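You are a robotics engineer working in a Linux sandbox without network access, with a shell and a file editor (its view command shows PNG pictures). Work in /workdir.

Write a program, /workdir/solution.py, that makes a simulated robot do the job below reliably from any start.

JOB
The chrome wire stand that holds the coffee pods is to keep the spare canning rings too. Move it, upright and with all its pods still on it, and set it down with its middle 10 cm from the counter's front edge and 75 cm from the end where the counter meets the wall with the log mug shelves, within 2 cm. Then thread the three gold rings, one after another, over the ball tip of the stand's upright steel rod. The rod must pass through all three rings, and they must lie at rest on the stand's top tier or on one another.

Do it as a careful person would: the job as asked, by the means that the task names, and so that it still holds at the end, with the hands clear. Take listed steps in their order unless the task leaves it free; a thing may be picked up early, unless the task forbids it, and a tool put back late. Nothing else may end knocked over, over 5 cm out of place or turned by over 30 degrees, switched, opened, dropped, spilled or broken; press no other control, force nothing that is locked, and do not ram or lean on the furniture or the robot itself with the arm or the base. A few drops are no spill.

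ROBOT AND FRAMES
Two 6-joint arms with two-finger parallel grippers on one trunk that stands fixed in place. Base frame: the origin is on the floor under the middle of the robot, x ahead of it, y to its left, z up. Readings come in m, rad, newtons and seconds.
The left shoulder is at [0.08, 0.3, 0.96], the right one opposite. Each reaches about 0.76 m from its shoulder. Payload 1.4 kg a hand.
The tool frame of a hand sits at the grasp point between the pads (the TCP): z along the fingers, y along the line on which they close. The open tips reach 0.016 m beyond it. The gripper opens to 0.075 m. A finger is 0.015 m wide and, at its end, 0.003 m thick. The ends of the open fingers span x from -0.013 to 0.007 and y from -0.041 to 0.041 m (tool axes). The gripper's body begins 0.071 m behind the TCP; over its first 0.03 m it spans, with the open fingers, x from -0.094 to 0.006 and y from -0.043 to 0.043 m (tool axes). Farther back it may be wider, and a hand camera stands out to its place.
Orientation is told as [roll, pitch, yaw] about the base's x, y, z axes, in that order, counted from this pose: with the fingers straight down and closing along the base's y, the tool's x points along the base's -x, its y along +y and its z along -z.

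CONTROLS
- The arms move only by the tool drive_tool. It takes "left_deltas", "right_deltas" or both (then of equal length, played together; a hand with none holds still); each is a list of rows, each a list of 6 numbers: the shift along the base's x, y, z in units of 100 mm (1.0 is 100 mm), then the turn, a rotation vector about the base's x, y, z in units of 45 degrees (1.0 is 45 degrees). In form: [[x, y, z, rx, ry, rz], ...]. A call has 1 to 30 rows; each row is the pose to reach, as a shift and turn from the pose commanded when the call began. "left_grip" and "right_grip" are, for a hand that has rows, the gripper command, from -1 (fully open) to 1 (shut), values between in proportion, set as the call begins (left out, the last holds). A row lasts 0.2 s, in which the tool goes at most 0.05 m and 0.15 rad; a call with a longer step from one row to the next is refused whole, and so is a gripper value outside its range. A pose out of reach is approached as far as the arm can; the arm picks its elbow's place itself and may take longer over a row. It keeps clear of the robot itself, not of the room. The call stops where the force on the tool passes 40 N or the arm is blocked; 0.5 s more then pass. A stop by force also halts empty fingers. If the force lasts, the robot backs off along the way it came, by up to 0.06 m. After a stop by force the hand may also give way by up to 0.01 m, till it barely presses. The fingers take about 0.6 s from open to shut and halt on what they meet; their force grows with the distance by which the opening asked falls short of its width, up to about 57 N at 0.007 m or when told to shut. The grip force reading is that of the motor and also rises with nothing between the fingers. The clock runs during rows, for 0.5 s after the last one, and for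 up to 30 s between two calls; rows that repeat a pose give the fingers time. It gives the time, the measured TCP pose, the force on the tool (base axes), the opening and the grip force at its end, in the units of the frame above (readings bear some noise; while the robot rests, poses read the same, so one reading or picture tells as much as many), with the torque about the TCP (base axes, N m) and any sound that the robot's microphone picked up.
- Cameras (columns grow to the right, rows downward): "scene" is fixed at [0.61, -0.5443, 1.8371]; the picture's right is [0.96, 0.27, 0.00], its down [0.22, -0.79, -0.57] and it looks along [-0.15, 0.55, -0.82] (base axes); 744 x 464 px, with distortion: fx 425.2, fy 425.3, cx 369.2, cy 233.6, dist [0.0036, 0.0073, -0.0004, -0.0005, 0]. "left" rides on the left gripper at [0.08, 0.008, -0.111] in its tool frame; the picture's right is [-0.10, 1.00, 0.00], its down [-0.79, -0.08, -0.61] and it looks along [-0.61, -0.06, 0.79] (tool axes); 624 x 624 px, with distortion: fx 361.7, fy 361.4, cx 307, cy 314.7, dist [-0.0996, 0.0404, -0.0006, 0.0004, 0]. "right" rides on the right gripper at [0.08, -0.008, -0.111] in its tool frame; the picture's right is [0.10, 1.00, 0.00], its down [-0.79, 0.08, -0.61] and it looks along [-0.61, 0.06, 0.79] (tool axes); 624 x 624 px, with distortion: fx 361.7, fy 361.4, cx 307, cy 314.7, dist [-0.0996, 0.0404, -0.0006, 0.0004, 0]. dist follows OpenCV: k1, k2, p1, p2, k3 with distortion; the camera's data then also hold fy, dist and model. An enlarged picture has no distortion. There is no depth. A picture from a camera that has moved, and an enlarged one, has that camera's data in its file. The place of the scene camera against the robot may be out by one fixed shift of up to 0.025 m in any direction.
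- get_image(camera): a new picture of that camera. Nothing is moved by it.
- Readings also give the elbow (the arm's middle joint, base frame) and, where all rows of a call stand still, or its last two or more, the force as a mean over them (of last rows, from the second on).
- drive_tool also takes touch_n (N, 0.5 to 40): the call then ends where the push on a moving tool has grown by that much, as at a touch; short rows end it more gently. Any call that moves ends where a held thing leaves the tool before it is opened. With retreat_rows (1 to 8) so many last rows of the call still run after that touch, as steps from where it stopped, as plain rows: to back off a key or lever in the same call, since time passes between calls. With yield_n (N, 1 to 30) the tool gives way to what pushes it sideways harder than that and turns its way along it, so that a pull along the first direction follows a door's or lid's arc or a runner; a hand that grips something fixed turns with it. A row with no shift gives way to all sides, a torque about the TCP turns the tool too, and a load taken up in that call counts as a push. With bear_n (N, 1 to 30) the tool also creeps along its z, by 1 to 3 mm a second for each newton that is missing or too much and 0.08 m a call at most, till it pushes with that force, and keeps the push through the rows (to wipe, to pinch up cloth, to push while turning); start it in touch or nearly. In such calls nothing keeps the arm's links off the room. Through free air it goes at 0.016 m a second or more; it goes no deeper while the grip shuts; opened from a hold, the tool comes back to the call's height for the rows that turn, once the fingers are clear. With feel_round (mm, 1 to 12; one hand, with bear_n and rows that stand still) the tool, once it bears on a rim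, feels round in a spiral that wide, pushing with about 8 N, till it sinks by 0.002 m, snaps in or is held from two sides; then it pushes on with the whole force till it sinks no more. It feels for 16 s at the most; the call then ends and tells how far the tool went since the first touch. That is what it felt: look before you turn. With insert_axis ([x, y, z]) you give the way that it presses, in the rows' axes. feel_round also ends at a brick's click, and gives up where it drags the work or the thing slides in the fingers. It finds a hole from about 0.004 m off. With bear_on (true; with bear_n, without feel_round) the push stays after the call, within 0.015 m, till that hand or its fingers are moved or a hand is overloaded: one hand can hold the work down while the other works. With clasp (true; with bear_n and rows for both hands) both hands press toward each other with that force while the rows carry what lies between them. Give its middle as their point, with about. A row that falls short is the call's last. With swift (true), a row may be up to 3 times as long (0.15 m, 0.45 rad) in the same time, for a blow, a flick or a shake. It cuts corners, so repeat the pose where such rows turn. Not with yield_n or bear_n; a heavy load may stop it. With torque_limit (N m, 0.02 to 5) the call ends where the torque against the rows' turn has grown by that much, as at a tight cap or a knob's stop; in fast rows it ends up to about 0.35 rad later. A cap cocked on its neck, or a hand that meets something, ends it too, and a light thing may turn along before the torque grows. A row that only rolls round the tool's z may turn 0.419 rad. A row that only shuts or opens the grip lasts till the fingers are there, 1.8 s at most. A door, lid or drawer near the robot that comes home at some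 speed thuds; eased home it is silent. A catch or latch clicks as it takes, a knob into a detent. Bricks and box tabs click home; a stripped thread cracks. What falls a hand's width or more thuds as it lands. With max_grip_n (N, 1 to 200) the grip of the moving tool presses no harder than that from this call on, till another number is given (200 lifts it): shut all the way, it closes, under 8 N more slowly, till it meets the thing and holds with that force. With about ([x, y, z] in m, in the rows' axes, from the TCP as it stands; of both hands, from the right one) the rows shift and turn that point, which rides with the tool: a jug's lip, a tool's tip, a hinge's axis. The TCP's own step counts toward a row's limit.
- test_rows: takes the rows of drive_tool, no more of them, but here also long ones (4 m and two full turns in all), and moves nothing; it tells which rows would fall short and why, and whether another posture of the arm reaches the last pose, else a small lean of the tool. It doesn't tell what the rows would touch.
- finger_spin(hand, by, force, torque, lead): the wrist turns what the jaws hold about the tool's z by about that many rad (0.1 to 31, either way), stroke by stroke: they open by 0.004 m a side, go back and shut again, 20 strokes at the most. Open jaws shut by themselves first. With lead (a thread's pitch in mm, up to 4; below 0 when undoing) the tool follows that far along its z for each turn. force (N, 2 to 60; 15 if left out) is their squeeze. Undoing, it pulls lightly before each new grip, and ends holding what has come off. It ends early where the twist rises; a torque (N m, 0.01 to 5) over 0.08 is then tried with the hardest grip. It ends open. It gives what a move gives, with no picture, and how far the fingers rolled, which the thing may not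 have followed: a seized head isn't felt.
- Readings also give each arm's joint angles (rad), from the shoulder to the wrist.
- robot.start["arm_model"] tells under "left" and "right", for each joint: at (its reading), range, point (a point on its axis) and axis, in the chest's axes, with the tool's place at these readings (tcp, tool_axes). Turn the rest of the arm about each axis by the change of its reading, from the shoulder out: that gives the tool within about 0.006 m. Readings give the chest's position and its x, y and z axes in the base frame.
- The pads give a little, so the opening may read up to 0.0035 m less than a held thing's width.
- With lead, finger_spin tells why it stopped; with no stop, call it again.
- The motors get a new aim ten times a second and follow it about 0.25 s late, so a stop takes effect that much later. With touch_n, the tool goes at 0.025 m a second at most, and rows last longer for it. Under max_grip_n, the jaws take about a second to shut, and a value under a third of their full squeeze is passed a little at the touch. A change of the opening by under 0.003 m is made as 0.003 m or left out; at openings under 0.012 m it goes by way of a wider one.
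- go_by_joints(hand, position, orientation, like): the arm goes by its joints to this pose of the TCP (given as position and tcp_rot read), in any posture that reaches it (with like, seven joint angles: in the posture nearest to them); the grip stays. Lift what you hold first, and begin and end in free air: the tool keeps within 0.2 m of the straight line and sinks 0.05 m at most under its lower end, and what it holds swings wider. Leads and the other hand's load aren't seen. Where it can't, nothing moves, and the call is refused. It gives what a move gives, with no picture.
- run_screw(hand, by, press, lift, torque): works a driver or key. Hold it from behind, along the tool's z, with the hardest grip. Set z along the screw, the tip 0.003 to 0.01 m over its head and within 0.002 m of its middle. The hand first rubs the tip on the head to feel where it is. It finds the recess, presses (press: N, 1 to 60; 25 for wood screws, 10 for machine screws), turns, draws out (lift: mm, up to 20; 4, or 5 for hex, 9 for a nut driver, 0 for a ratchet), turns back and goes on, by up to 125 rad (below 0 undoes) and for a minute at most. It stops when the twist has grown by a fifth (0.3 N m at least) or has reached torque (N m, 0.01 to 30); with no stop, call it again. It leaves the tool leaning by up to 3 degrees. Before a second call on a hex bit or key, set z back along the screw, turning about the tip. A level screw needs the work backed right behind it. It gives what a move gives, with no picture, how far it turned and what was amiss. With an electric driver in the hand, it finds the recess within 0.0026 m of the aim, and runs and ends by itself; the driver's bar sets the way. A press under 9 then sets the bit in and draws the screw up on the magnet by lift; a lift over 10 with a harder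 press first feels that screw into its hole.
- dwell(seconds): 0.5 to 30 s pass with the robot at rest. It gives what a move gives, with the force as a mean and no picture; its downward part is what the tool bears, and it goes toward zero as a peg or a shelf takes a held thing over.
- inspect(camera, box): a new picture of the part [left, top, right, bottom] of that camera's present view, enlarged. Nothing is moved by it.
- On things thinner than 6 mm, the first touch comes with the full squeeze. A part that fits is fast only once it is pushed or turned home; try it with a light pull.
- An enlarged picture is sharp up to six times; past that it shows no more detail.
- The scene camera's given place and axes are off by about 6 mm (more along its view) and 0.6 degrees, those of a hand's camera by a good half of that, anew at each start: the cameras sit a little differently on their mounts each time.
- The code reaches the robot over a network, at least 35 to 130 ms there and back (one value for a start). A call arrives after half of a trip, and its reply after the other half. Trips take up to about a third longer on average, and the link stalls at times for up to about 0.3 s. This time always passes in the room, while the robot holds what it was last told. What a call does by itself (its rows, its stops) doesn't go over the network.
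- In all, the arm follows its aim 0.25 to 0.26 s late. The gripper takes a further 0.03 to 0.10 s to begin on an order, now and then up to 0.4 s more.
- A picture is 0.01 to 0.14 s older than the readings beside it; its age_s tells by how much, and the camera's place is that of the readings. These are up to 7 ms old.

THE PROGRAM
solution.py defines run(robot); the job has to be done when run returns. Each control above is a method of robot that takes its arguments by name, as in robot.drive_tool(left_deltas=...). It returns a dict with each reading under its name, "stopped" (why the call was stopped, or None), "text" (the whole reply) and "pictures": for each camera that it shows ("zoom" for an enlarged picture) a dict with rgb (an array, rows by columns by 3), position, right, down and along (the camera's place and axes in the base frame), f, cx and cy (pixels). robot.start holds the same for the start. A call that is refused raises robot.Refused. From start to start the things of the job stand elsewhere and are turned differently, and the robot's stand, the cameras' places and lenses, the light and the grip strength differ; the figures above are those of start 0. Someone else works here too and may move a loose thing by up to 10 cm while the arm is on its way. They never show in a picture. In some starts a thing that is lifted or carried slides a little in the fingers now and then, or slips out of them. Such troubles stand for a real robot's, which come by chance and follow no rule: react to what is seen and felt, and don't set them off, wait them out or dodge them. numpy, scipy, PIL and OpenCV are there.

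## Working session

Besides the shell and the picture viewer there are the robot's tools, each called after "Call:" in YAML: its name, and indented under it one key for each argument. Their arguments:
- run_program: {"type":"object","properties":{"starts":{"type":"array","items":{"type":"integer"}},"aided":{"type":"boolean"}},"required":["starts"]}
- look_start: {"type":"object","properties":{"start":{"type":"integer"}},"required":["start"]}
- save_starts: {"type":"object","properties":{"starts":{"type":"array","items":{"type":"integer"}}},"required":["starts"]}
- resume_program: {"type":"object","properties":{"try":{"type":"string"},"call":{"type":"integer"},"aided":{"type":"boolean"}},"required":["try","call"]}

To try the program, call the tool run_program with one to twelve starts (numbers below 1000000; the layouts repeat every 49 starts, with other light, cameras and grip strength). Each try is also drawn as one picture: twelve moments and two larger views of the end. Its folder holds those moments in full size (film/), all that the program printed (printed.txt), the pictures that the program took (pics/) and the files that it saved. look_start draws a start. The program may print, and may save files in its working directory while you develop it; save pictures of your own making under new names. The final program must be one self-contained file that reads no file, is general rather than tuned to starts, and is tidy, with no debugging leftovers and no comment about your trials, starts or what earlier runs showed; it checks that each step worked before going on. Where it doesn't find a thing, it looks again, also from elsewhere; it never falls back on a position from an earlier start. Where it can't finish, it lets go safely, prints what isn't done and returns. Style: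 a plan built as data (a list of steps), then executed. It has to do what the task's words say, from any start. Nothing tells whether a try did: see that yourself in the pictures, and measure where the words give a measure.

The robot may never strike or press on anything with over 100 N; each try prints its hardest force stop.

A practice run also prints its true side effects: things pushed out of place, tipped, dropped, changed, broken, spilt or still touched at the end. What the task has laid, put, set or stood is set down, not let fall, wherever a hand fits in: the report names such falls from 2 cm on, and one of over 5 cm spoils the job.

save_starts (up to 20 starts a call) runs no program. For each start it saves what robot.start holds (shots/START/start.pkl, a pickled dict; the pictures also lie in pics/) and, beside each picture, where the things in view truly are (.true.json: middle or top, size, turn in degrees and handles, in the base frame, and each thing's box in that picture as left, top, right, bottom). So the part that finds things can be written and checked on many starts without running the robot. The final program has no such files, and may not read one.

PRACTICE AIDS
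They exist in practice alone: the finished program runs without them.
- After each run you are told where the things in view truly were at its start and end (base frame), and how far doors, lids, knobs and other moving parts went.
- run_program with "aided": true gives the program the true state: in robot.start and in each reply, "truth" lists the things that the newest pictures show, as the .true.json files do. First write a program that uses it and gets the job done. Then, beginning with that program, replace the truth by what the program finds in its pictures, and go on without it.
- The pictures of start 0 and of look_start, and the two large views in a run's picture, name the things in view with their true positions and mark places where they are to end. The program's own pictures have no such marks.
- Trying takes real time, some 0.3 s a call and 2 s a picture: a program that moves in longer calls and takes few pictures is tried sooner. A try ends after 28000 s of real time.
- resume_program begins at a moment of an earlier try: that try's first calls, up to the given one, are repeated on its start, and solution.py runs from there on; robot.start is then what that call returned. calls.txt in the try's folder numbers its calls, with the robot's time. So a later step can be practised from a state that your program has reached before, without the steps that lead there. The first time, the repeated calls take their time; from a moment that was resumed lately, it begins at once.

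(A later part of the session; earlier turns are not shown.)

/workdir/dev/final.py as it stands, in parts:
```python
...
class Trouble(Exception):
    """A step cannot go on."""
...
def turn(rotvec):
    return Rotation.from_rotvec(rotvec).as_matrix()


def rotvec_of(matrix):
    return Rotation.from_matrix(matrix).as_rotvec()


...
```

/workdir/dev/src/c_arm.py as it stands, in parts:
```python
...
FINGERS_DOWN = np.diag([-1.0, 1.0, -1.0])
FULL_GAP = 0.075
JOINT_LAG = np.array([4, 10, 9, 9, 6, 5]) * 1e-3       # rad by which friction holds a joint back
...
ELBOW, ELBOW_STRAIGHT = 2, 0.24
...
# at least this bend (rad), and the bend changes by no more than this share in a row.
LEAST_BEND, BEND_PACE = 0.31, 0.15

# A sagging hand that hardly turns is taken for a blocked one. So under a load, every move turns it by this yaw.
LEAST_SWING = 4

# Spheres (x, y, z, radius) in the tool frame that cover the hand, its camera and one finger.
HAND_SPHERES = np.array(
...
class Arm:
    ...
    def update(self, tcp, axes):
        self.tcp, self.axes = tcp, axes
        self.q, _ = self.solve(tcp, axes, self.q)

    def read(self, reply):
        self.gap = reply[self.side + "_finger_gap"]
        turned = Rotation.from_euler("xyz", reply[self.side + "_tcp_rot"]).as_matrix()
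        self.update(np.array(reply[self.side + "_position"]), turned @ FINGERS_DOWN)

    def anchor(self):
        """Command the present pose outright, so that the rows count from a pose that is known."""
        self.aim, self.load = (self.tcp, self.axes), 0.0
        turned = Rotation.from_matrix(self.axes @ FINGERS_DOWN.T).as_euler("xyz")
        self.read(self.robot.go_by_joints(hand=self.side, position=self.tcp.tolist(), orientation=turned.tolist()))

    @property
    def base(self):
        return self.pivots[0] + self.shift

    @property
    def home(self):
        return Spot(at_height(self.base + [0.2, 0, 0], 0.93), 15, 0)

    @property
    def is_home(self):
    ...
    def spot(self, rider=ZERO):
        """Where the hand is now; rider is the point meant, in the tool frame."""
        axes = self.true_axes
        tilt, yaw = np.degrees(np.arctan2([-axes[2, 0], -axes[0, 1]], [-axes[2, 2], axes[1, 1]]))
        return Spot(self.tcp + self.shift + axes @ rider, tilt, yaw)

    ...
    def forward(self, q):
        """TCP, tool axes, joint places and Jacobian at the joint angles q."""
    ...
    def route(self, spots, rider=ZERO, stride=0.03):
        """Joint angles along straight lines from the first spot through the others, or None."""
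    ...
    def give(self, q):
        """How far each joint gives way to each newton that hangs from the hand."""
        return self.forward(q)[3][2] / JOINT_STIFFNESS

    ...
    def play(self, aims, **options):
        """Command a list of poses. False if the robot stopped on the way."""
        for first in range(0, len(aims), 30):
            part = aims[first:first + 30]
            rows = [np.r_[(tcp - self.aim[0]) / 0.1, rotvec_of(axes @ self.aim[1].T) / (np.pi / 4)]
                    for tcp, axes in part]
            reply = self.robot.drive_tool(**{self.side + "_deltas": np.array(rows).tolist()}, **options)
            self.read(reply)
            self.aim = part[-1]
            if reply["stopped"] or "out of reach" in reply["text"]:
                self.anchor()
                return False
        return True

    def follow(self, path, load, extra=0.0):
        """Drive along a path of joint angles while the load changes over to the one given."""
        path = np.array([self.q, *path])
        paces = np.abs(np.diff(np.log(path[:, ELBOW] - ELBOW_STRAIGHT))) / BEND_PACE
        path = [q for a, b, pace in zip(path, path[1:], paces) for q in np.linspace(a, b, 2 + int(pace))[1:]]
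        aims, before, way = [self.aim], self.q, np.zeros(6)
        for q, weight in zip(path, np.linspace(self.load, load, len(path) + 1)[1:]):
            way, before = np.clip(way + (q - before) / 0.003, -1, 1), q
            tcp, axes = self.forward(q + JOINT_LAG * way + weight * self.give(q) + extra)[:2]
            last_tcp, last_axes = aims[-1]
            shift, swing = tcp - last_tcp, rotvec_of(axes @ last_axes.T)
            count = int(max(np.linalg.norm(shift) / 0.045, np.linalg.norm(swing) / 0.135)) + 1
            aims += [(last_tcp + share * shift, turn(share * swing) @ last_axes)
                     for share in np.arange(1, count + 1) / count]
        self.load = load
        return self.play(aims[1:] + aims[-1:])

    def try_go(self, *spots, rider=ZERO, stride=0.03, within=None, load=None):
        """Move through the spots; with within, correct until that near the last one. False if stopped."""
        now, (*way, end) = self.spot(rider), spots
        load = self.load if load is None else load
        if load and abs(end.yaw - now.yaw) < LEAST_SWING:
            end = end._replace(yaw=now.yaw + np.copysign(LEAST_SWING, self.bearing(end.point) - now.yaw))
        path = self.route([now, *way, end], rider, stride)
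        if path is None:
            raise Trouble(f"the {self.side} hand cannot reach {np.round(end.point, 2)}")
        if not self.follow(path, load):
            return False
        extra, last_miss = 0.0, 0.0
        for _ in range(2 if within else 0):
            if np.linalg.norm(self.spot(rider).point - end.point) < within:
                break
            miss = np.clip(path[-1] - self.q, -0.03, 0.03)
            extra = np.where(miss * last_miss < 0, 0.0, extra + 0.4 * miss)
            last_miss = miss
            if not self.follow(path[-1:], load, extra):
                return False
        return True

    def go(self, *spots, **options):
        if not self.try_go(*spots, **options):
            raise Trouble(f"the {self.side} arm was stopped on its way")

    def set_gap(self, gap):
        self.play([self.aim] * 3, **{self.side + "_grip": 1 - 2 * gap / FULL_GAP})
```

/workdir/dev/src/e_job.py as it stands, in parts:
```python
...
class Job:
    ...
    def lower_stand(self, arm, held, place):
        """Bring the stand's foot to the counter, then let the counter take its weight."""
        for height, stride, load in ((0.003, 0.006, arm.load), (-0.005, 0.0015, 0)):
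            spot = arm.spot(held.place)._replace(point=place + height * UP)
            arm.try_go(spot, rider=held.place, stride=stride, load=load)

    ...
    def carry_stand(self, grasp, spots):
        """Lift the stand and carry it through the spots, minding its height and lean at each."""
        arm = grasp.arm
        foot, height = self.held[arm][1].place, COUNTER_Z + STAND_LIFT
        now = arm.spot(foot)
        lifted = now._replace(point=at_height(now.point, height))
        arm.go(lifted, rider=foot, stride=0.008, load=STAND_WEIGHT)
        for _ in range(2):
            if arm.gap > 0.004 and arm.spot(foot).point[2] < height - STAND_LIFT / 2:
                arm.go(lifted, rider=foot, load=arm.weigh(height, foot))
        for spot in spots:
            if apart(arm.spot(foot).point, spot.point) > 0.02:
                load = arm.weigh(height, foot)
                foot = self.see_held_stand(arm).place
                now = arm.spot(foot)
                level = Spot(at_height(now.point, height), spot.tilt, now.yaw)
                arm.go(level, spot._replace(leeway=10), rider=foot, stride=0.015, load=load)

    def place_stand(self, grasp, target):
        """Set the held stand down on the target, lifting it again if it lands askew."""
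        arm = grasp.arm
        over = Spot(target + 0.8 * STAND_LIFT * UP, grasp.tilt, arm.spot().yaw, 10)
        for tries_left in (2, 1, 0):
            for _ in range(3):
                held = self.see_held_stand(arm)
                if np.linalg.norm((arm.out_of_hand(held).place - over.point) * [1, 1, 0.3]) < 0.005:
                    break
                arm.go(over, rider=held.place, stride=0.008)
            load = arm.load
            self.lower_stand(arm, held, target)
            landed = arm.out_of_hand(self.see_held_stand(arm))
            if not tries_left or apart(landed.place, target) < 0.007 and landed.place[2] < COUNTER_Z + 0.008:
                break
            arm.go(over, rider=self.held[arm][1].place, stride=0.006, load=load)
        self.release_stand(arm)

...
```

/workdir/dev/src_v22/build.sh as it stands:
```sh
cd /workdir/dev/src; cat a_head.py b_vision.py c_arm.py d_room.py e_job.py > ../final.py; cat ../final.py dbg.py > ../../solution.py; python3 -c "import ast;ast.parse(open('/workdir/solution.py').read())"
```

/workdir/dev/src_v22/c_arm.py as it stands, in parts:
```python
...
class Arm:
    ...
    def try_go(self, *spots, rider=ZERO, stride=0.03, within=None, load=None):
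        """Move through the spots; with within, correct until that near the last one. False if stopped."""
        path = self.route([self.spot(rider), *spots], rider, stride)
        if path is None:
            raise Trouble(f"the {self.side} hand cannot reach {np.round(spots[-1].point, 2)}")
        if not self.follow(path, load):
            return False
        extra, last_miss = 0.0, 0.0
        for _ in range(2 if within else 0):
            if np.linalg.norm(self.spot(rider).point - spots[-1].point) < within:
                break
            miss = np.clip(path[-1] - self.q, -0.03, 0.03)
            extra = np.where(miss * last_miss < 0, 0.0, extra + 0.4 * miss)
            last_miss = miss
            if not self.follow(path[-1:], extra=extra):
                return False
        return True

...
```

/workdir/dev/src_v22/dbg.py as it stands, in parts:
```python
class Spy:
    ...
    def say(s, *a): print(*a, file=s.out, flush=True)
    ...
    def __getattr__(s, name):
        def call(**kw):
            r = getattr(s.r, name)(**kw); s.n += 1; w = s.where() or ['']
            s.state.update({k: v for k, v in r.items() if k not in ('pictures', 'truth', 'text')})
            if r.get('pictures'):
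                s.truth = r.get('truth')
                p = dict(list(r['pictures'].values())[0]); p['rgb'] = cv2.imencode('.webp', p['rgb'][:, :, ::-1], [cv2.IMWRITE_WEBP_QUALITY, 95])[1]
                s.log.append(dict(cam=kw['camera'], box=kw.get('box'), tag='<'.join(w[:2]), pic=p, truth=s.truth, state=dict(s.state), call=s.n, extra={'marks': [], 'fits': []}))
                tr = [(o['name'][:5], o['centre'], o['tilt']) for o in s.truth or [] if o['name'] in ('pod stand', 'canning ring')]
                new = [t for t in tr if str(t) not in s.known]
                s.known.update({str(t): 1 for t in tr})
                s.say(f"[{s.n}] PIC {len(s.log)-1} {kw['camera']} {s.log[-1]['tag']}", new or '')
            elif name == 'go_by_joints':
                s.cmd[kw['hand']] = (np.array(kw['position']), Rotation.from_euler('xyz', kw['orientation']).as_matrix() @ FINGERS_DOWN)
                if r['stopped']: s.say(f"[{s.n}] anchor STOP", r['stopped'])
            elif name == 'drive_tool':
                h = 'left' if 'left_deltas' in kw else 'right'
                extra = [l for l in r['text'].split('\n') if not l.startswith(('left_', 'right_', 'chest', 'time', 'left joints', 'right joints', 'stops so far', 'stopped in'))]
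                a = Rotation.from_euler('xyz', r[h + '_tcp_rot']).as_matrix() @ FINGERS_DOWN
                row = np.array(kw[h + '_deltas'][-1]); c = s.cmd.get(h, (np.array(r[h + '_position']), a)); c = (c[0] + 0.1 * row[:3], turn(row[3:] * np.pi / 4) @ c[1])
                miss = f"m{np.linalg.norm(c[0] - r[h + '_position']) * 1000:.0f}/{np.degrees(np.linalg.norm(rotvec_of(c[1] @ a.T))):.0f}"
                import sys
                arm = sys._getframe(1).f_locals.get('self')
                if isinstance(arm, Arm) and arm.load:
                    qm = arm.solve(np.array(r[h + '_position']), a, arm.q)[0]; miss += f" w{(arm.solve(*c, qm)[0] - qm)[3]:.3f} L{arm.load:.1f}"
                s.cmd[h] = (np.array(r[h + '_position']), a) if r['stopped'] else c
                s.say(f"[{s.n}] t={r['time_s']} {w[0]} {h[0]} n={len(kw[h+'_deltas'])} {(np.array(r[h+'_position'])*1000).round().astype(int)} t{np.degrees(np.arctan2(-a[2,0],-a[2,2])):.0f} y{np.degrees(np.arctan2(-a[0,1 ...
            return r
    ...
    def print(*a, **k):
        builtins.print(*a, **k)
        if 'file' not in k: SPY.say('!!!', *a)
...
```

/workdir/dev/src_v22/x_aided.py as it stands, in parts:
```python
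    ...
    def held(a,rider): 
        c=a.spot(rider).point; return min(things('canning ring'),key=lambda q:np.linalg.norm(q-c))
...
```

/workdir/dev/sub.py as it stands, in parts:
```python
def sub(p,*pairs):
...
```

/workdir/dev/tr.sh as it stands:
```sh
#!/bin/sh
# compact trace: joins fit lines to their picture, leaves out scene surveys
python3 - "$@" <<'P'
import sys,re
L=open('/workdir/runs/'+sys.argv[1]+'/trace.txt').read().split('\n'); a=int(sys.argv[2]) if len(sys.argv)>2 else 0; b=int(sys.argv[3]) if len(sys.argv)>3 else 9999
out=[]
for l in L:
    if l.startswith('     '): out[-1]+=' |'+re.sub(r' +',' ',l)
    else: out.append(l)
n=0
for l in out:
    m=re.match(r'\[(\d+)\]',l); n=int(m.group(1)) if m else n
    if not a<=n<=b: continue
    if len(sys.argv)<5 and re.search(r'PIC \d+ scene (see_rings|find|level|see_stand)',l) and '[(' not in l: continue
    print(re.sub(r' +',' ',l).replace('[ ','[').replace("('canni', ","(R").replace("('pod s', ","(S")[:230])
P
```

```bash
cd /workdir; tail -53 runs/027_start35/calls.txt | awk '{if(p) printf "%s:%.1f ", substr($4,1,2), $2-p; p=$2}'; echo; cat > dev/x2.py <<'E'
import numpy as np
from scipy.spatial.transform import Rotation as Ro
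def run(robot):
    np.set_printoptions(precision=3, suppress=True, linewidth=200)
    s = robot.start; p0 = np.array(s['left_position']); R0 = Ro.from_euler('xyz', s['left_tcp_rot']); st = dict(t=s['time_s'], q=s['left_joint angles'])
    def joints(p, yaw, pitch=10.5):
        R = Ro.from_euler('xyz', [0, -90 - pitch, yaw], degrees=True)
        r = robot.go_by_joints(hand='left', position=list(p), orientation=R.as_euler('xyz').tolist(), like=st['q'])
        q = r['left_joint angles']
        print(np.array(p), yaw, f"dt {r['time_s'] - st['t']:.1f}", np.array(r['left_position']), np.array(q) - st['q'], r['stopped'], flush=True); st.update(t=r['time_s'], q=q)
        pods()
        return r
    def pods():
        r = robot.inspect(camera='scene', box=[0, 0, 744, 464]); st['t'] = r['time_s']
        T = r['truth']; S = [o for o in T if o['name'] == 'pod stand'][0]; c = np.array(S['centre'])
        print('     stand', c, S.get('tilt'), 'pods r', np.round([np.hypot(*(np.array(o['centre']) - c)[:2]) * 1000 for o in T if o['name'] == 'coffee pod'], 1))
    pods()
    print(joints(p0 + [0, 0, .095], 17)['text'][:1500])
    z = p0[2] + .09
    joints([.575, .28, z], 0); joints([.575, .15, z], -15); joints([.575, .02, z], -28); joints([.575, -.08, z], -36)
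    joints([.575, .28, z], 0); joints([.575, -.08, z], -36)
E
cp dev/x2.py solution.py; sed -n '55,56p' runs/026_start35/calls.txt
```

```text
go:0.7 go:0.8 dr:0.8 dr:0.8 dr:0.7 dr:0.8 dr:0.7 dr:0.7 dr:0.8 dr:0.7 dr:1.0 dr:0.9 dr:1.0 dr:1.4 go:0.9 go:0.8 dr:3.0 dr:3.4 go:0.9 go:0.8 dr:3.0 dr:3.4 go:0.9 go:0.8 dr:2.0 go:0.8 go:0.9 dr:2.0 go:0.9 go:0.8 dr:2.1 go:0.8 go:0.8 dr:2.1 go:0.8 go:0.8 dr:3.1 go:0.8 go:0.8 dr:2.6 dr:3.0 go:0.8 go:0.9 dr:2.5 go:0.8 go:0.8 go:0.8 go:0.7 go:0.8 go:0.7 go:0.8 go:0.7 
55 66.0 s drive_tool
56 67.8 s drive_tool
```

Call:
resume_program:
  try: "026_start35"
  call: 33
  aided: true

```text
start 35: the program crashed; ended at 34 s after 1 calls; force stops 0; side effects: pod stand is still touched; picture: runs/028_start35/film.png
truly, at the start (base frame, m): pod stand middle [0.663, 0.378, 1.035], turned 96.0 degrees; canning ring middle [0.62, 0.092, 0.917], turned -45.0 degrees; canning ring middle [0.595, -0.021, 0.917], turned 172.0 degrees; canning ring middle [0.567, -0.453, 0.917], turned -113.0 degrees; coffee pod middle [0.635, 0.343, 0.94], turned 96.0 degrees; coffee pod middle [0.628, 0.406, 0.94], turned 96.0 degrees; coffee pod middle [0.698, 0.35, 0.94], turned 96.0 degrees; coffee pod middle [0.691, 0.413, 0.94], turned 96.0 degrees; coffee cabinet right drawer middle [0.717, -0.274, 0.742], slid to 0.0 (shut 0.0, open 0.384); coffee cabinet left drawer middle [0.717, 0.242, 0.742], slid to 0.0 (shut 0.0, open 0.384)
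truly, at the end (base frame, m): pod stand middle [0.666, 0.379, 1.037], turned 96.0 degrees; canning ring middle [0.62, 0.092, 0.917], turned -45.0 degrees; canning ring middle [0.595, -0.021, 0.917], turned 172.0 degrees; canning ring middle [0.567, -0.453, 0.917], turned -113.0 degrees; coffee pod middle [0.692, 0.414, 0.941], turned 96.0 degrees; coffee pod middle [0.699, 0.351, 0.941], turned 96.0 degrees; coffee pod middle [0.629, 0.406, 0.942], turned 96.0 degrees; coffee pod middle [0.636, 0.343, 0.942], turned 96.0 degrees; mug middle [0.718, 0.469, 1.345], turned -20.0 degrees; mug middle [0.816, 0.457, 1.345], turned -70.0 degrees; coffee maker lid middle [0.906, 0.25, 1.229], turned to 54.9 degrees (shut 0.0, open 75.0); sugar pot middle [0.905, 0.48, 1.322], turned 0.0 degrees; pod coffee maker middle [0.94, 0.203, 1.035], turned -90.0 degrees; pod coffee maker small cup button middle [1.01, 0.275, 1.163], slid to -0.0 (shut 0.0, open 0.003); creamer canister middle [0.765, 0.03, 1.035], turned -25.0 degrees; pod coffee maker large cup button middle [1.01, 0.225, 1.163], slid to -0.0 (shut 0.0, open 0.003)
truly, parts that move: coffee cabinet right drawer slides from 0 (shut) to 384 (open) mm: 0 at the start, 0 to 0 on the way, 0 at the end; coffee cabinet left drawer slides from 0 (shut) to 384 (open) mm: 0 at the start, 0 to 0 on the way, 0 at the end; red door curtain turns from 0 (shut) to 80 (open) degrees: 0 at the start, 0 to 0 on the way, 0 at the end; back door turns from 0 (shut) to 100 (open) degrees: 0 at the start, 0 to 0 on the way, 0 at the end; coffee maker lid turns from 0 (shut) to 75 (open) degrees: 54.9 at the start, 54.9 to 54.9 on the way, 54.9 at the end; pod coffee maker small cup button slides from 0 (shut) to 3 (open) mm: -0 at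 the start, -0 to -0 on the way, -0 at the end; pod coffee maker large cup button slides from 0 (shut) to 3 (open) mm: -0 at the start, -0 to -0 on the way, -0 at the end
Traceback (most recent call last):
  File "solution.py", line 17, in run
    pods()
    ~~~~^^
  File "solution.py", line 14, in pods
    r = robot.inspect(camera='scene', box=[0, 0, 744, 464]); st['t'] = r['time_s']
                                                                       ~^^^^^^^^^^
KeyError: 'time_s'
```

```bash
cd /workdir; sed -i "s/; st\['t'\] = r\['time_s'\]$//" dev/x2.py; cp dev/x2.py solution.py
```

```text
(no output)
```

Call:
resume_program:
  try: "026_start35"
  call: 33
  aided: true

```text
start 35: the program ran to its end; ended at 41 s after 15 calls; force stops 0; side effects: pod tipped; pod tipped; pod tipped; pod on the floor; pod was pushed out of place; pod was pushed out of place; picture: runs/029_start35/film.png
truly, at the start (base frame, m): pod stand middle [0.663, 0.378, 1.035], turned 96.0 degrees; canning ring middle [0.62, 0.092, 0.917], turned -45.0 degrees; canning ring middle [0.595, -0.021, 0.917], turned 172.0 degrees; canning ring middle [0.567, -0.453, 0.917], turned -113.0 degrees; coffee pod middle [0.635, 0.343, 0.94], turned 96.0 degrees; coffee pod middle [0.628, 0.406, 0.94], turned 96.0 degrees; coffee pod middle [0.698, 0.35, 0.94], turned 96.0 degrees; coffee pod middle [0.691, 0.413, 0.94], turned 96.0 degrees; coffee cabinet right drawer middle [0.717, -0.274, 0.742], slid to 0.0 (shut 0.0, open 0.384); coffee cabinet left drawer middle [0.717, 0.242, 0.742], slid to 0.0 (shut 0.0, open 0.384)
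truly, at the end (base frame, m): pod stand middle [0.567, -0.091, 1.071], turned 39.0 degrees; canning ring middle [0.621, 0.101, 0.917], turned -41.0 degrees; canning ring middle [0.595, -0.021, 0.917], turned 172.0 degrees; canning ring middle [0.567, -0.453, 0.917], turned -113.0 degrees; coffee pod middle [0.522, -0.128, 0.976], turned 34.0 degrees; coffee pod middle [0.575, -0.19, 0.932], turned 176.0 degrees; coffee pod middle [0.665, -0.171, 0.934], turned -65.0 degrees; creamer canister middle [0.765, 0.03, 1.035], turned -25.0 degrees
truly, parts that move: coffee cabinet right drawer slides from 0 (shut) to 384 (open) mm: 0 at the start, 0 to 0 on the way, 0 at the end; coffee cabinet left drawer slides from 0 (shut) to 384 (open) mm: 0 at the start, 0 to 0 on the way, 0 at the end; pendant light switch turns from -25 (shut) to 25 (open) degrees: 25 at the start, 25 to 25 on the way, 25 at the end; ceiling light switch turns from -25 (shut) to 25 (open) degrees: -25 at the start, -25 to -25 on the way, -25 at the end; coffee maker lid turns from 0 (shut) to 75 (open) degrees: 54.9 at the start, 54.9 to 54.9 on the way, 54.9 at the end; pod coffee maker small cup button slides from 0 (shut) to 3 (open) mm: -0 at the start, -0 to -0 on the way, -0 at the end
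     stand [0.666 0.379 1.037] 1 pods r [43.6 43.3 45.8 46.9]
[0.669 0.383 1.217] 17 dt 0.9 [0.672 0.384 1.159] [ 0.     0.     0.    -0.138  0.135  0.    -0.028] None
     stand [0.668 0.382 1.07 ] 2 pods r [45.5 41.4 48.4 44.6]
time_s: 35.0
left_position: [0.672, 0.3835, 1.1588]
left_tcp_rot: [2.294, -1.532, -2.0]
left_contact_force: [-10.8, -0.9, -9.5]
left_torque: [-0.05, -0.21, 0.0]
left_finger_gap: 0.0068
left_grasp_force: 60.0
left_joint angles: [-0.075, 0.419, 0.0, 1.412, -0.284, 1.787, -0.035]
left_elbow: [0.187, 0.31, 1.201]
right_position: [0.2629, -0.3014, 0.9307]
right_tcp_rot: [-0.002, -0.267, -0.002]
right_contact_force: [0.4, 1.2, -0.2]
right_torque: [0.02, -0.02, 0.03]
right_finger_gap: 0.0751
right_grasp_force: 0.1
right_joint angles: [-0.005, -0.339, 0.0, 2.288, 0.925, 1.571, -0.003]
right_elbow: [-0.0082, -0.2999, 1.209]
chest position: [0.0001, -0.0001, 0.96]
chest axes: [[1.0, 0.0, -0.0001], [0.0, 1.0, -0.0001], [0.0001, 0.0001, 1.0]]
[0.575 0.28  1.212] 0 dt 1.1 [0.581 0.278 1.152] [ 0.134 -0.379  0.     0.462 -0.055 -0.164  0.033] None
     stand [0.574 0.276 1.064] 3 pods r [41.2 41.7 48.4 48.9]
[0.575 0.15  1.212] -15 dt 1.0 [0.574 0.146 1.153] [ 0.241  0.056  0.    -0.052 -0.014 -0.017  0.004] None
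     stand [0.568 0.146 1.065] 2 pods r [40.  42.4 46.6 48.1]
[0.575 0.02  1.212] -28 dt 0.9 [0.574 0.015 1.155] [ 0.208  0.192  0.    -0.222  0.013 -0.026  0.003] None
     stand [0.569 0.015 1.066] 1 pods r [41.  43.1 46.4 46.1]
[ 0.575 -0.08   1.212] -36 dt 1.0 [ 0.576 -0.083  1.154] [ 0.134  0.223  0.    -0.308  0.085  0.001 -0.005] None
     stand [ 0.572 -0.082  1.063] 2 pods r [41.4 43.1 47.  47.2]
[0.575 0.28  1.212] 0 dt 1.2 [0.581 0.287 1.158] [-0.593 -0.476  0.     0.582 -0.096  0.051 -0.024] None
     stand [0.576 0.288 1.07 ] 2 pods r [ 31.1  67.7 171.  292.7]
[ 0.575 -0.08   1.212] -36 dt 1.2 [ 0.567 -0.094  1.162] [ 0.609  0.471  0.    -0.589  0.091 -0.063  0.034] None
     stand [ 0.566 -0.092  1.071] 0 pods r [ 59.7  98.5 122.1]
```

```bash
cd /workdir; cat runs/029_start35/printed.txt | cut -c1-250; tail -16 runs/029_start35/calls.txt
```

```text
     stand [0.666 0.379 1.037] 1 pods r [43.6 43.3 45.8 46.9]
[0.669 0.383 1.217] 17 dt 0.9 [0.672 0.384 1.159] [ 0.     0.     0.    -0.138  0.135  0.    -0.028] None
     stand [0.668 0.382 1.07 ] 2 pods r [45.5 41.4 48.4 44.6]
time_s: 35.0
left_position: [0.672, 0.3835, 1.1588]
left_tcp_rot: [2.294, -1.532, -2.0]
left_contact_force: [-10.8, -0.9, -9.5]
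left_torque: [-0.05, -0.21, 0.0]
left_finger_gap: 0.0068
left_grasp_force: 60.0
left_joint angles: [-0.075, 0.419, 0.0, 1.412, -0.284, 1.787, -0.035]
left_elbow: [0.187, 0.31, 1.201]
right_position: [0.2629, -0.3014, 0.9307]
right_tcp_rot: [-0.002, -0.267, -0.002]
right_contact_force: [0.4, 1.2, -0.2]
right_torque: [0.02, -0.02, 0.03]
right_finger_gap: 0.0751
right_grasp_force: 0.1
right_joint angles: [-0.005, -0.339, 0.0, 2.288, 0.925, 1.571, -0.003]
right_elbow: [-0.0082, -0.2999, 1.209]
chest position: [0.0001, -0.0001, 0.96]
chest axes: [[1.0, 0.0, -0.0001], [0.0, 1.0, -0.0001], [0.0001, 0.0001, 1.0]]
[0.575 0.28  1.212] 0 dt 1.1 [0.581 0.278 1.152] [ 0.134 -0.379  0.     0.462 -0.055 -0.164  0.033] None
     stand [0.574 0.276 1.064] 3 pods r [41.2 41.7 48.4 48.9]
[0.575 0.15  1.212] -15 dt 1.0 [0.574 0.146 1.153] [ 0.241  0.056  0.    -0.052 -0.014 -0.017  0.004] None
     stand [0.568 0.146 1.065] 2 pods r [40.  42.4 46.6 48.1]
[0.575 0.02  1.212] -28 dt 0.9 [0.574 0.015 1.155] [ 0.208  0.192  0.    -0.222  0.013 -0.026  0.003] None
     stand [0.569 0.015 1.066] 1 pods r [41.  43.1 46.4 46.1]
[ 0.575 -0.08   1.212] -36 dt 1.0 [ 0.576 -0.083  1.154] [ 0.134  0.223  0.    -0.308  0.085  0.001 -0.005] None
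     stand [ 0.572 -0.082  1.063] 2 pods r [41.4 43.1 47.  47.2]
[0.575 0.28  1.212] 0 dt 1.2 [0.581 0.287 1.158] [-0.593 -0.476  0.     0.582 -0.096  0.051 -0.024] None
     stand [0.576 0.288 1.07 ] 2 pods r [ 31.1  67.7 171.  292.7]
[ 0.575 -0.08   1.212] -36 dt 1.2 [ 0.567 -0.094  1.162] [ 0.609  0.471  0.    -0.589  0.091 -0.063  0.034] None
     stand [ 0.566 -0.092  1.071] 0 pods r [ 59.7  98.5 122.1]
33 34.1 s drive_tool
34 34.1 s inspect
35 35.0 s go_by_joints
36 35.0 s inspect
37 36.1 s go_by_joints
38 36.2 s inspect
39 37.1 s go_by_joints
40 37.1 s inspect
41 38.0 s go_by_joints
42 38.1 s inspect
43 39.0 s go_by_joints
44 39.0 s inspect
45 40.2 s go_by_joints
46 40.2 s inspect
47 41.4 s go_by_joints
48 41.4 s inspect
```

```bash
cd /workdir/dev; python3 - <<'E'
from sub import sub
sub('c_arm.py',
("""
# A sagging hand that hardly turns is taken for a blocked one. So under a load, every move turns it by this yaw.
LEAST_SWING = 4
""",""),
("""        self.gap = reply[self.side + "_finger_gap"]
""","""        self.gap, self.posture = reply[self.side + "_finger_gap"], reply[self.side + "_joint angles"]
"""),
(("    def anchor(self)","    @property\n    def base"),'''    def command(self, tcp, axes):
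        """Command a nearby pose outright. False if the robot stopped on the way."""
        turned = Rotation.from_matrix(axes @ FINGERS_DOWN.T).as_euler("xyz")
        reply = self.robot.go_by_joints(hand=self.side, position=tcp.tolist(), orientation=turned.tolist(),
                                        like=list(self.posture))
        self.read(reply)
        self.aim = (self.tcp, self.axes) if reply["stopped"] else (tcp, axes)
        return not reply["stopped"]

    def anchor(self):
        """Command the present pose, so that the rows count from a pose that is known."""
        self.command(self.tcp, self.axes)
        self.load = 0.0

'''),
(("    def follow(self","    def try_go"),'''    def follow(self, path, load, extra=0.0):
        """Drive along a path of joint angles while the load changes over to the one given.

        drive_tool takes an arm that sags under a load for a blocked one, so a load goes in short steps by the joints.
        """
        path = np.array([self.q, *path])
        paces = np.abs(np.diff(np.log(path[:, ELBOW] - ELBOW_STRAIGHT))) / BEND_PACE
        path = [q for a, b, pace in zip(path, path[1:], paces) for q in np.linspace(a, b, 2 + int(pace))[1:]]
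        aims, before, way = [self.aim], self.q, np.zeros(6)
        longest, widest = LOADED_STEP if load else ROW_STEP
        for q, weight in zip(path, np.linspace(self.load, load, len(path) + 1)[1:]):
            way, before = np.clip(way + (q - before) / 0.003, -1, 1), q
            tcp, axes = self.forward(q + JOINT_LAG * way + weight * self.give(q) + extra)[:2]
            last_tcp, last_axes = aims[-1]
            shift, swing = tcp - last_tcp, rotvec_of(axes @ last_axes.T)
            count = int(max(np.linalg.norm(shift) / longest, np.linalg.norm(swing) / widest)) + 1
            aims += [(last_tcp + share * shift, turn(share * swing) @ last_axes)
                     for share in np.arange(1, count + 1) / count]
        self.load = load
        arrived = all(self.command(*aim) for aim in aims[1:]) if load else self.play(aims[1:] + aims[-1:])
        if not arrived:
            self.anchor()
        return arrived

'''),
("""                self.anchor()
                return False
        return True

    def follow""","""                return False
        return True

    def follow"""),
(("        now, (*way, end) = self","        if not self.follow(path, load)"),"""        load = self.load if load is None else load
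        path = self.route([self.spot(rider), *spots], rider, stride)
        if path is None:
            raise Trouble(f"the {self.side} hand cannot reach {np.round(spots[-1].point, 2)}")
"""),
("self.spot(rider).point - end.point) < within","self.spot(rider).point - spots[-1].point) < within"),
("""        self.play([self.aim] * 3, **{self.side + "_grip": 1 - 2 * gap / FULL_GAP})
""","""        if not self.play([self.aim] * 3, **{self.side + "_grip": 1 - 2 * gap / FULL_GAP}):
            self.anchor()
"""),
("""LEAST_BEND, BEND_PACE = 0.31, 0.15
""","""LEAST_BEND, BEND_PACE = 0.31, 0.15
ROW_STEP, LOADED_STEP = (0.045, 0.135), (0.033, 0.08)   # the longest shift and the widest turn (rad)
"""),
)
sub('e_job.py',
("((0.003, 0.006, arm.load), (-0.005, 0.0015, 0))","((0.003, 0.01, arm.load), (-0.005, 0.0015, 0))"),
("rider=foot, stride=0.015, load=load)","rider=foot, stride=0.028, load=load)"),
("""                arm.go(over, rider=held.place, stride=0.008)
""","""                arm.go(over, rider=held.place, stride=0.015)
"""),
)
sub('dbg.py',
("""                if r['stopped']: s.say(f"[{s.n}] anchor STOP", r['stopped'])
""","""                h = kw['hand']; a = Rotation.from_euler('xyz', r[h + '_tcp_rot']).as_matrix() @ FINGERS_DOWN
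                if r['stopped']: s.say(f"[{s.n}] joints STOP", r['stopped'])
                elif 'stand' in w[0] and w[0] != 'take_stand': s.say(f"[{s.n}] j {w[0]} {(np.array(r[h+'_position'])*1000).round().astype(int)} t{np.degrees(np.arctan2(-a[2,0],-a[2,2])):.0f} g{r[h+'_finger_gap']*1000:.1f} m{np.linalg.norm(np.array(kw['position']) - r[h + '_position']) * 1000:.0f}")
"""))
E
sh build.sh
```

```text
(no output)
```

Call:
run_program:
  starts: [35,33,31,21]
  aided: true

```text
start 35: the program ran to its end; ended at 493 s after 466 calls; force stops 0; side effects: none; picture: runs/030_start35/film.png
truly, at the start (base frame, m): pod stand middle [0.663, 0.378, 1.035], turned 96.0 degrees; canning ring middle [0.62, 0.092, 0.917], turned -45.0 degrees; canning ring middle [0.595, -0.021, 0.917], turned 172.0 degrees; canning ring middle [0.567, -0.453, 0.917], turned -113.0 degrees; coffee pod middle [0.635, 0.343, 0.94], turned 96.0 degrees; coffee pod middle [0.628, 0.406, 0.94], turned 96.0 degrees; coffee pod middle [0.698, 0.35, 0.94], turned 96.0 degrees; coffee pod middle [0.691, 0.413, 0.94], turned 96.0 degrees; coffee cabinet right drawer middle [0.717, -0.274, 0.742], slid to 0.0 (shut 0.0, open 0.384); coffee cabinet left drawer middle [0.717, 0.242, 0.742], slid to 0.0 (shut 0.0, open 0.384)
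truly, at the end (base frame, m): pod stand middle [0.601, -0.194, 1.035], turned 36.0 degrees; canning ring middle [0.624, -0.19, 1.114], turned -77.0 degrees; canning ring middle [0.604, -0.194, 1.086], turned 146.0 degrees; canning ring middle [0.605, -0.193, 1.101], turned -73.0 degrees; coffee pod middle [0.557, -0.187, 0.94], turned 36.0 degrees; coffee pod middle [0.595, -0.237, 0.94], turned 35.0 degrees; back door lever middle [0.348, 0.631, 0.98], turned to -0.0 degrees (shut 0.0, open 45.0); red door curtain middle [0.055, 0.472, 1.195], turned to 0.0 degrees (shut 0.0, open 80.0); coffee pod middle [0.608, -0.15, 0.94], turned 36.0 degrees; coffee pod middle [0.645, -0.201, 0.94], turned 36.0 degrees; back door middle [0.035, 0.631, 0.861], turned to 0.0 degrees (shut 0.0, open 100.0)
truly, parts that move: coffee cabinet right drawer slides from 0 (shut) to 384 (open) mm: 0 at the start, 0 to 0 on the way, 0 at the end; coffee cabinet left drawer slides from 0 (shut) to 384 (open) mm: 0 at the start, 0 to 0 on the way, 0 at the end; red door curtain turns from 0 (shut) to 80 (open) degrees: 0 at the start, 0 to 0 on the way, 0 at the end; back door turns from 0 (shut) to 100 (open) degrees: 0 at the start, 0 to 0 on the way, 0 at the end; back door lever turns from 0 (shut) to 45 (open) degrees: -0 at the start, -0 to -0 on the way, -0 at the end; coffee maker lid turns from 0 (shut) to 75 (open) degrees: 54.9 at the start, 54.9 to 54.9 on the way, 54.9 at the end; pendant light switch turns from -25 (shut) to 25 (open) degrees: 25 at the start, 25 to 25 on the way, 25 at the end; ceiling light switch turns from -25 (shut) to 25 (open) degrees: -25 at the start, -25 to -25 on the way, -25 at the end
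thread ring 3: the ring has not gone down over the rod
thread ring 3: no loose ring is to be seen
thread ring 3: no loose ring is to be seen
thread ring 3: no loose ring is to be seen
thread ring 3: no loose ring is to be seen
thread ring 3: no loose ring is to be seen
thread ring 3: no loose ring is to be seen
Not done: thread ring 3; see all the pods on the stand

start 33: the program ran to its end; ended at 287 s after 240 calls; force stops 0; side effects: none; picture: runs/030_start33/film.png
truly, at the start (base frame, m): pod stand middle [0.656, 0.319, 1.035], turned -180.0 degrees; canning ring middle [0.594, 0.1, 0.917], turned -151.0 degrees; canning ring middle [0.601, -0.018, 0.917], turned -48.0 degrees; canning ring middle [0.699, -0.402, 0.917], turned 166.0 degrees; coffee pod middle [0.625, 0.287, 0.94], turned -180.0 degrees; coffee pod middle [0.624, 0.35, 0.94], turned -180.0 degrees; coffee pod middle [0.688, 0.288, 0.94], turned -180.0 degrees; coffee pod middle [0.687, 0.351, 0.94], turned -180.0 degrees; coffee cabinet right drawer middle [0.717, -0.274, 0.742], slid to 0.0 (shut 0.0, open 0.384); coffee cabinet left drawer middle [0.717, 0.242, 0.742], slid to 0.0 (shut 0.0, open 0.384)
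truly, at the end (base frame, m): pod stand middle [0.597, -0.2, 1.035], turned 115.0 degrees; canning ring middle [0.597, -0.201, 1.116], turned 172.0 degrees; canning ring middle [0.599, -0.199, 1.086], turned -69.0 degrees; canning ring middle [0.599, -0.199, 1.101], turned -176.0 degrees; coffee pod middle [0.555, -0.186, 0.94], turned 115.0 degrees; coffee pod middle [0.582, -0.242, 0.94], turned 115.0 degrees; red door curtain middle [0.055, 0.472, 1.195], turned to 0.0 degrees (shut 0.0, open 80.0); coffee pod middle [0.612, -0.158, 0.94], turned 115.0 degrees; coffee pod middle [0.64, -0.215, 0.94], turned 114.0 degrees; back door middle [0.035, 0.631, 0.861], turned to 0.0 degrees (shut 0.0, open 100.0)
truly, parts that move: coffee cabinet right drawer slides from 0 (shut) to 384 (open) mm: 0 at the start, 0 to 0 on the way, 0 at the end; coffee cabinet left drawer slides from 0 (shut) to 384 (open) mm: 0 at the start, 0 to 0 on the way, 0 at the end; red door curtain turns from 0 (shut) to 80 (open) degrees: 0 at the start, 0 to 0 on the way, 0 at the end; back door turns from 0 (shut) to 100 (open) degrees: 0 at the start, 0 to 0 on the way, 0 at the end; coffee maker lid turns from 0 (shut) to 75 (open) degrees: 54.9 at the start, 54.9 to 54.9 on the way, 54.9 at the end; pendant light switch turns from -25 (shut) to 25 (open) degrees: 25 at the start, 25 to 25 on the way, 25 at the end; ceiling light switch turns from -25 (shut) to 25 (open) degrees: -25 at the start, -25 to -25 on the way, -25 at the end; pod coffee maker large cup button slides from 0 (shut) to 3 (open) mm: -0 at the start, -0 to -0 on the way, -0 at the end
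Done: the stand is at its new place with the three rings on its rod.

start 31: the program ran to its end; ended at 233 s after 213 calls; force stops 0; side effects: none; picture: runs/030_start31/film.png
truly, at the start (base frame, m): pod stand middle [0.65, 0.38, 1.035], turned 0.0 degrees; canning ring middle [0.545, 0.076, 0.917], turned -80.0 degrees; canning ring middle [0.581, -0.048, 0.917], turned 97.0 degrees; canning ring middle [0.496, -0.334, 0.917], turned -115.0 degrees; coffee pod middle [0.619, 0.348, 0.94], turned 0.0 degrees; coffee pod middle [0.618, 0.411, 0.94], turned 0.0 degrees; coffee pod middle [0.682, 0.349, 0.94], turned 0.0 degrees; coffee pod middle [0.681, 0.412, 0.94], turned 0.0 degrees; coffee cabinet left drawer middle [0.667, 0.242, 0.742], slid to 0.0 (shut 0.0, open 0.384); coffee cabinet right drawer middle [0.667, -0.274, 0.742], slid to 0.0 (shut 0.0, open 0.384); creamer canister middle [0.715, 0.03, 1.035], turned -25.0 degrees
truly, at the end (base frame, m): pod stand middle [0.547, -0.2, 1.035], turned -62.0 degrees; canning ring middle [0.548, -0.202, 1.116], turned -104.0 degrees; canning ring middle [0.548, -0.201, 1.101], turned 83.0 degrees; canning ring middle [0.547, -0.202, 1.086], turned -103.0 degrees; coffee pod middle [0.503, -0.186, 0.94], turned -63.0 degrees; coffee pod middle [0.533, -0.242, 0.94], turned -63.0 degrees; coffee pod middle [0.558, -0.156, 0.94], turned -63.0 degrees; coffee pod middle [0.589, -0.212, 0.94], turned -63.0 degrees; red door curtain middle [0.005, 0.472, 1.195], turned to 0.0 degrees (shut 0.0, open 80.0); back door middle [-0.015, 0.631, 0.861], turned to 0.0 degrees (shut 0.0, open 100.0)
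truly, parts that move: coffee cabinet left drawer slides from 0 (shut) to 384 (open) mm: 0 at the start, 0 to 0 on the way, 0 at the end; coffee cabinet right drawer slides from 0 (shut) to 384 (open) mm: 0 at the start, 0 to 0 on the way, 0 at the end; red door curtain turns from 0 (shut) to 80 (open) degrees: 0 at the start, 0 to 0 on the way, 0 at the end; back door turns from 0 (shut) to 100 (open) degrees: 0 at the start, 0 to 0 on the way, 0 at the end; back door lever turns from 0 (shut) to 45 (open) degrees: -0 at the start, -0 to -0 on the way, -0 at the end; coffee maker lid turns from 0 (shut) to 75 (open) degrees: 54.9 at the start, 54.9 to 54.9 on the way, 54.9 at the end; pendant light switch turns from -25 (shut) to 25 (open) degrees: 25 at the start, 25 to 25 on the way, 25 at the end; ceiling light switch turns from -25 (shut) to 25 (open) degrees: -25 at the start, -25 to -25 on the way, -25 at the end
Done: the stand is at its new place with the three rings on its rod.

start 21: the program ran to its end; ended at 240 s after 189 calls; force stops 0; side effects: none; picture: runs/030_start21/film.png
truly, at the start (base frame, m): pod stand middle [0.568, 0.415, 1.035], turned 174.0 degrees; canning ring middle [0.543, 0.163, 0.917], turned -156.0 degrees; canning ring middle [0.535, 0.034, 0.917], turned -140.0 degrees; canning ring middle [0.562, -0.373, 0.917], turned 68.0 degrees; coffee pod middle [0.533, 0.386, 0.94], turned 174.0 degrees; coffee pod middle [0.539, 0.45, 0.94], turned 174.0 degrees; coffee pod middle [0.597, 0.38, 0.94], turned 174.0 degrees; coffee pod middle [0.603, 0.444, 0.94], turned 174.0 degrees; coffee cabinet left drawer middle [0.667, 0.292, 0.742], slid to 0.0 (shut 0.0, open 0.384); coffee cabinet right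 drawer middle [0.667, -0.224, 0.742], slid to 0.0 (shut 0.0, open 0.384); creamer canister middle [0.715, 0.08, 1.035], turned -25.0 degrees
truly, at the end (base frame, m): pod stand middle [0.548, -0.147, 1.035], turned 119.0 degrees; canning ring middle [0.552, -0.148, 1.116], turned 177.0 degrees; canning ring middle [0.549, -0.151, 1.086], turned -166.0 degrees; canning ring middle [0.551, -0.146, 1.101], turned 100.0 degrees; coffee pod middle [0.505, -0.135, 0.94], turned 119.0 degrees; coffee pod middle [0.536, -0.19, 0.94], turned 119.0 degrees; coffee pod middle [0.56, -0.104, 0.94], turned 119.0 degrees; coffee pod middle [0.592, -0.159, 0.94], turned 119.0 degrees; red door curtain middle [0.005, 0.522, 1.195], turned to 0.0 degrees (shut 0.0, open 80.0); coffee cabinet left drawer middle [0.667, 0.292, 0.742], slid to 0.0 (shut 0.0, open 0.384)
truly, parts that move: coffee cabinet left drawer slides from 0 (shut) to 384 (open) mm: 0 at the start, 0 to 0 on the way, 0 at the end; coffee cabinet right drawer slides from 0 (shut) to 384 (open) mm: 0 at the start, 0 to 0 on the way, 0 at the end; red door curtain turns from 0 (shut) to 80 (open) degrees: 0 at the start, 0 to 0 on the way, 0 at the end; back door lever turns from 0 (shut) to 45 (open) degrees: -0 at the start, -0 to -0 on the way, -0 at the end; ceiling light switch turns from -25 (shut) to 25 (open) degrees: -25 at the start, -25 to -25 on the way, -25 at the end; coffee maker lid turns from 0 (shut) to 75 (open) degrees: 54.9 at the start, 54.9 to 54.9 on the way, 54.9 at the end; pendant light switch turns from -25 (shut) to 25 (open) degrees: 25 at the start, 25 to 25 on the way, 25 at the end; pod coffee maker small cup button slides from 0 (shut) to 3 (open) mm: -0 at the start, -0 to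 -0 on the way, -0 at the end
Done: the stand is at its new place with the three rings on its rod.
```

```bash
cd /workdir; grep -n '!!!' runs/030_start35/trace.txt | head -2; dev/tr.sh 030_start35 205 262 | cut -c1-260
```

```text
307:!!! thread ring 3: the ring has not gone down over the rod
371:!!! thread ring 3: no loose ring is to be seen
[205] t=236.9 thread r n=23 [585 -161 1224] t67 y16 g6.1 F[1 1 0] m5/1 
[206] PIC 88 right see_held_ring<thread [(R[0.604, -0.19, 1.193], 12)] | ring_ 0.56 [594 -194 1188] d[-4 1 -2] lean[-5.9 -1.5] err[-10 -4 -5] | ring_ 0.59 [597 -194 1190] d[-1 0 0] lean[-11.2 -2.9] err[-7 -4 -3] | ring_ 0.56 [594 
[207] PIC 89 right orient_by_ball<thread | tip_o 0.54 [600 -197 906] d[1 -4 -4] lean[0. 0.] err[-1 -3 -4]
[208] t=241.3 thread r n=14 [590 -164 1165] t57 y15 g6.1 F[2 -1 2] m3/1 
[209] PIC 90 right see_held_ring<thread [(R[0.604, -0.195, 1.136], 3)] | ring_ 0.52 [588 -192 1133] d[-10 1 2] lean[4.5 2.2] err[-16 3 -3] | ring_ 0.53 [588 -192 1133] d[-10 1 2] lean[4.5 2.2] err[-16 3 -3] | ring_ 0.72 [587 -202 
[210] PIC 91 right sight<orient | stand 0.49 [596 -194 910] d[-2 -1 0] lean[0.5 0.7] err[-4 2 0]
!!! thread ring 3: the ring has not gone down over the rod
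[211] PIC 92 scene stand_has_moved<let_go 
[212] t=245.0 lay_ring r n=9 [602 -152 1162] t59 y15 g6.1 F[-10 -3 -9] m2/0 
[213] t=246.4 lay_ring r n=3 [605 -152 1155] t59 y15 g20.1 F[1 1 1] m6/0 
[214] t=249.2 lay_ring r n=11 [556 -166 1194] t58 y15 g20.1 F[5 2 5] m5/1 
[215] t=255.6 withdraw r n=28 [260 -302 954] t20 y-2 g20.1 F[0 0 1] m3/0 
[217] PIC 93 scene see_stand<find [(R[0.624, -0.19, 1.114], 25)] | stand 0.58 [598 -194 913] d[-1 -2 3] lean[-0.3 -0.1] err[-4 -1 3] | PODS 4
[222] t=259.6 search l n=5 [300 300 1020] t24 y0 g75.1 F[1 0 -1] m2/0 
[223] t=261.8 search l n=8 [266 156 1122] t24 y-35 g75.1 F[-2 1 -3] m2/1 
[227] PIC 101 left find<search 
[228] t=265.1 search l n=8 [314 301 1123] t24 y0 g75.1 F[-1 -1 -3] m1/0 
[232] PIC 105 left find<search 
[233] t=268.7 search l n=9 [261 298 927] t15 y-0 g75.1 F[1 1 2] m2/0 
[234] t=270.0 search r n=4 [298 -300 1020] t24 y0 g20.1 F[-3 -1 -3] m3/0 
[235] t=272.2 search r n=8 [267 -157 1121] t24 y35 g20.1 F[-1 -1 -3] m2/1 
[239] PIC 109 right find<search 
[240] t=275.5 search r n=8 [314 -300 1122] t25 y0 g20.1 F[-3 0 -6] m0/1 
[245] PIC 114 right find<search 
[246] t=279.4 search r n=9 [260 -299 930] t15 y-0 g20.1 F[0 0 2] m3/1 
[247] t=281.2 look_at_stack r n=3 [260 -299 929] t15 y-0 g75.1 F[0 -1 0] m2/0 
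[248] t=284.8 look_at_stack r n=15 [472 -222 1160] t42 y11 g75.1 F[-7 -2 -10] m3/1 
[249] PIC 115 right sight<orient | stand 0.63 [604 -172 935] d[5 21 25] lean[-3.9 -5.1] err[-5 11 24]
[250] PIC 116 right look_at_stack | ring_ 0.68 [602 -193 1100] d[4 0 16] lean[-0. -0.1] err[-3 0 -1] | ring_ 0.68 [602 -193 1100] d[3 0 1] lean[0. -0.1] err[-3 0 -1] | ring_ 0.68 [602 -193 1100] d[3 0 -14] lean[0. -0.1] err[-3 0 -
[251] t=289.9 withdraw r n=17 [262 -302 943] t20 y-2 g75.1 F[0 0 1] m3/0 
!!! thread ring 3: no loose ring is to be seen
[257] t=293.7 search l n=5 [300 302 1019] t25 y0 g75.1 F[-3 0 -2] m3/0 
[258] t=295.9 search l n=8 [264 158 1120] t23 y-35 g75.1 F[-1 1 -3] m3/0 
[262] PIC 124 left find<search 
```

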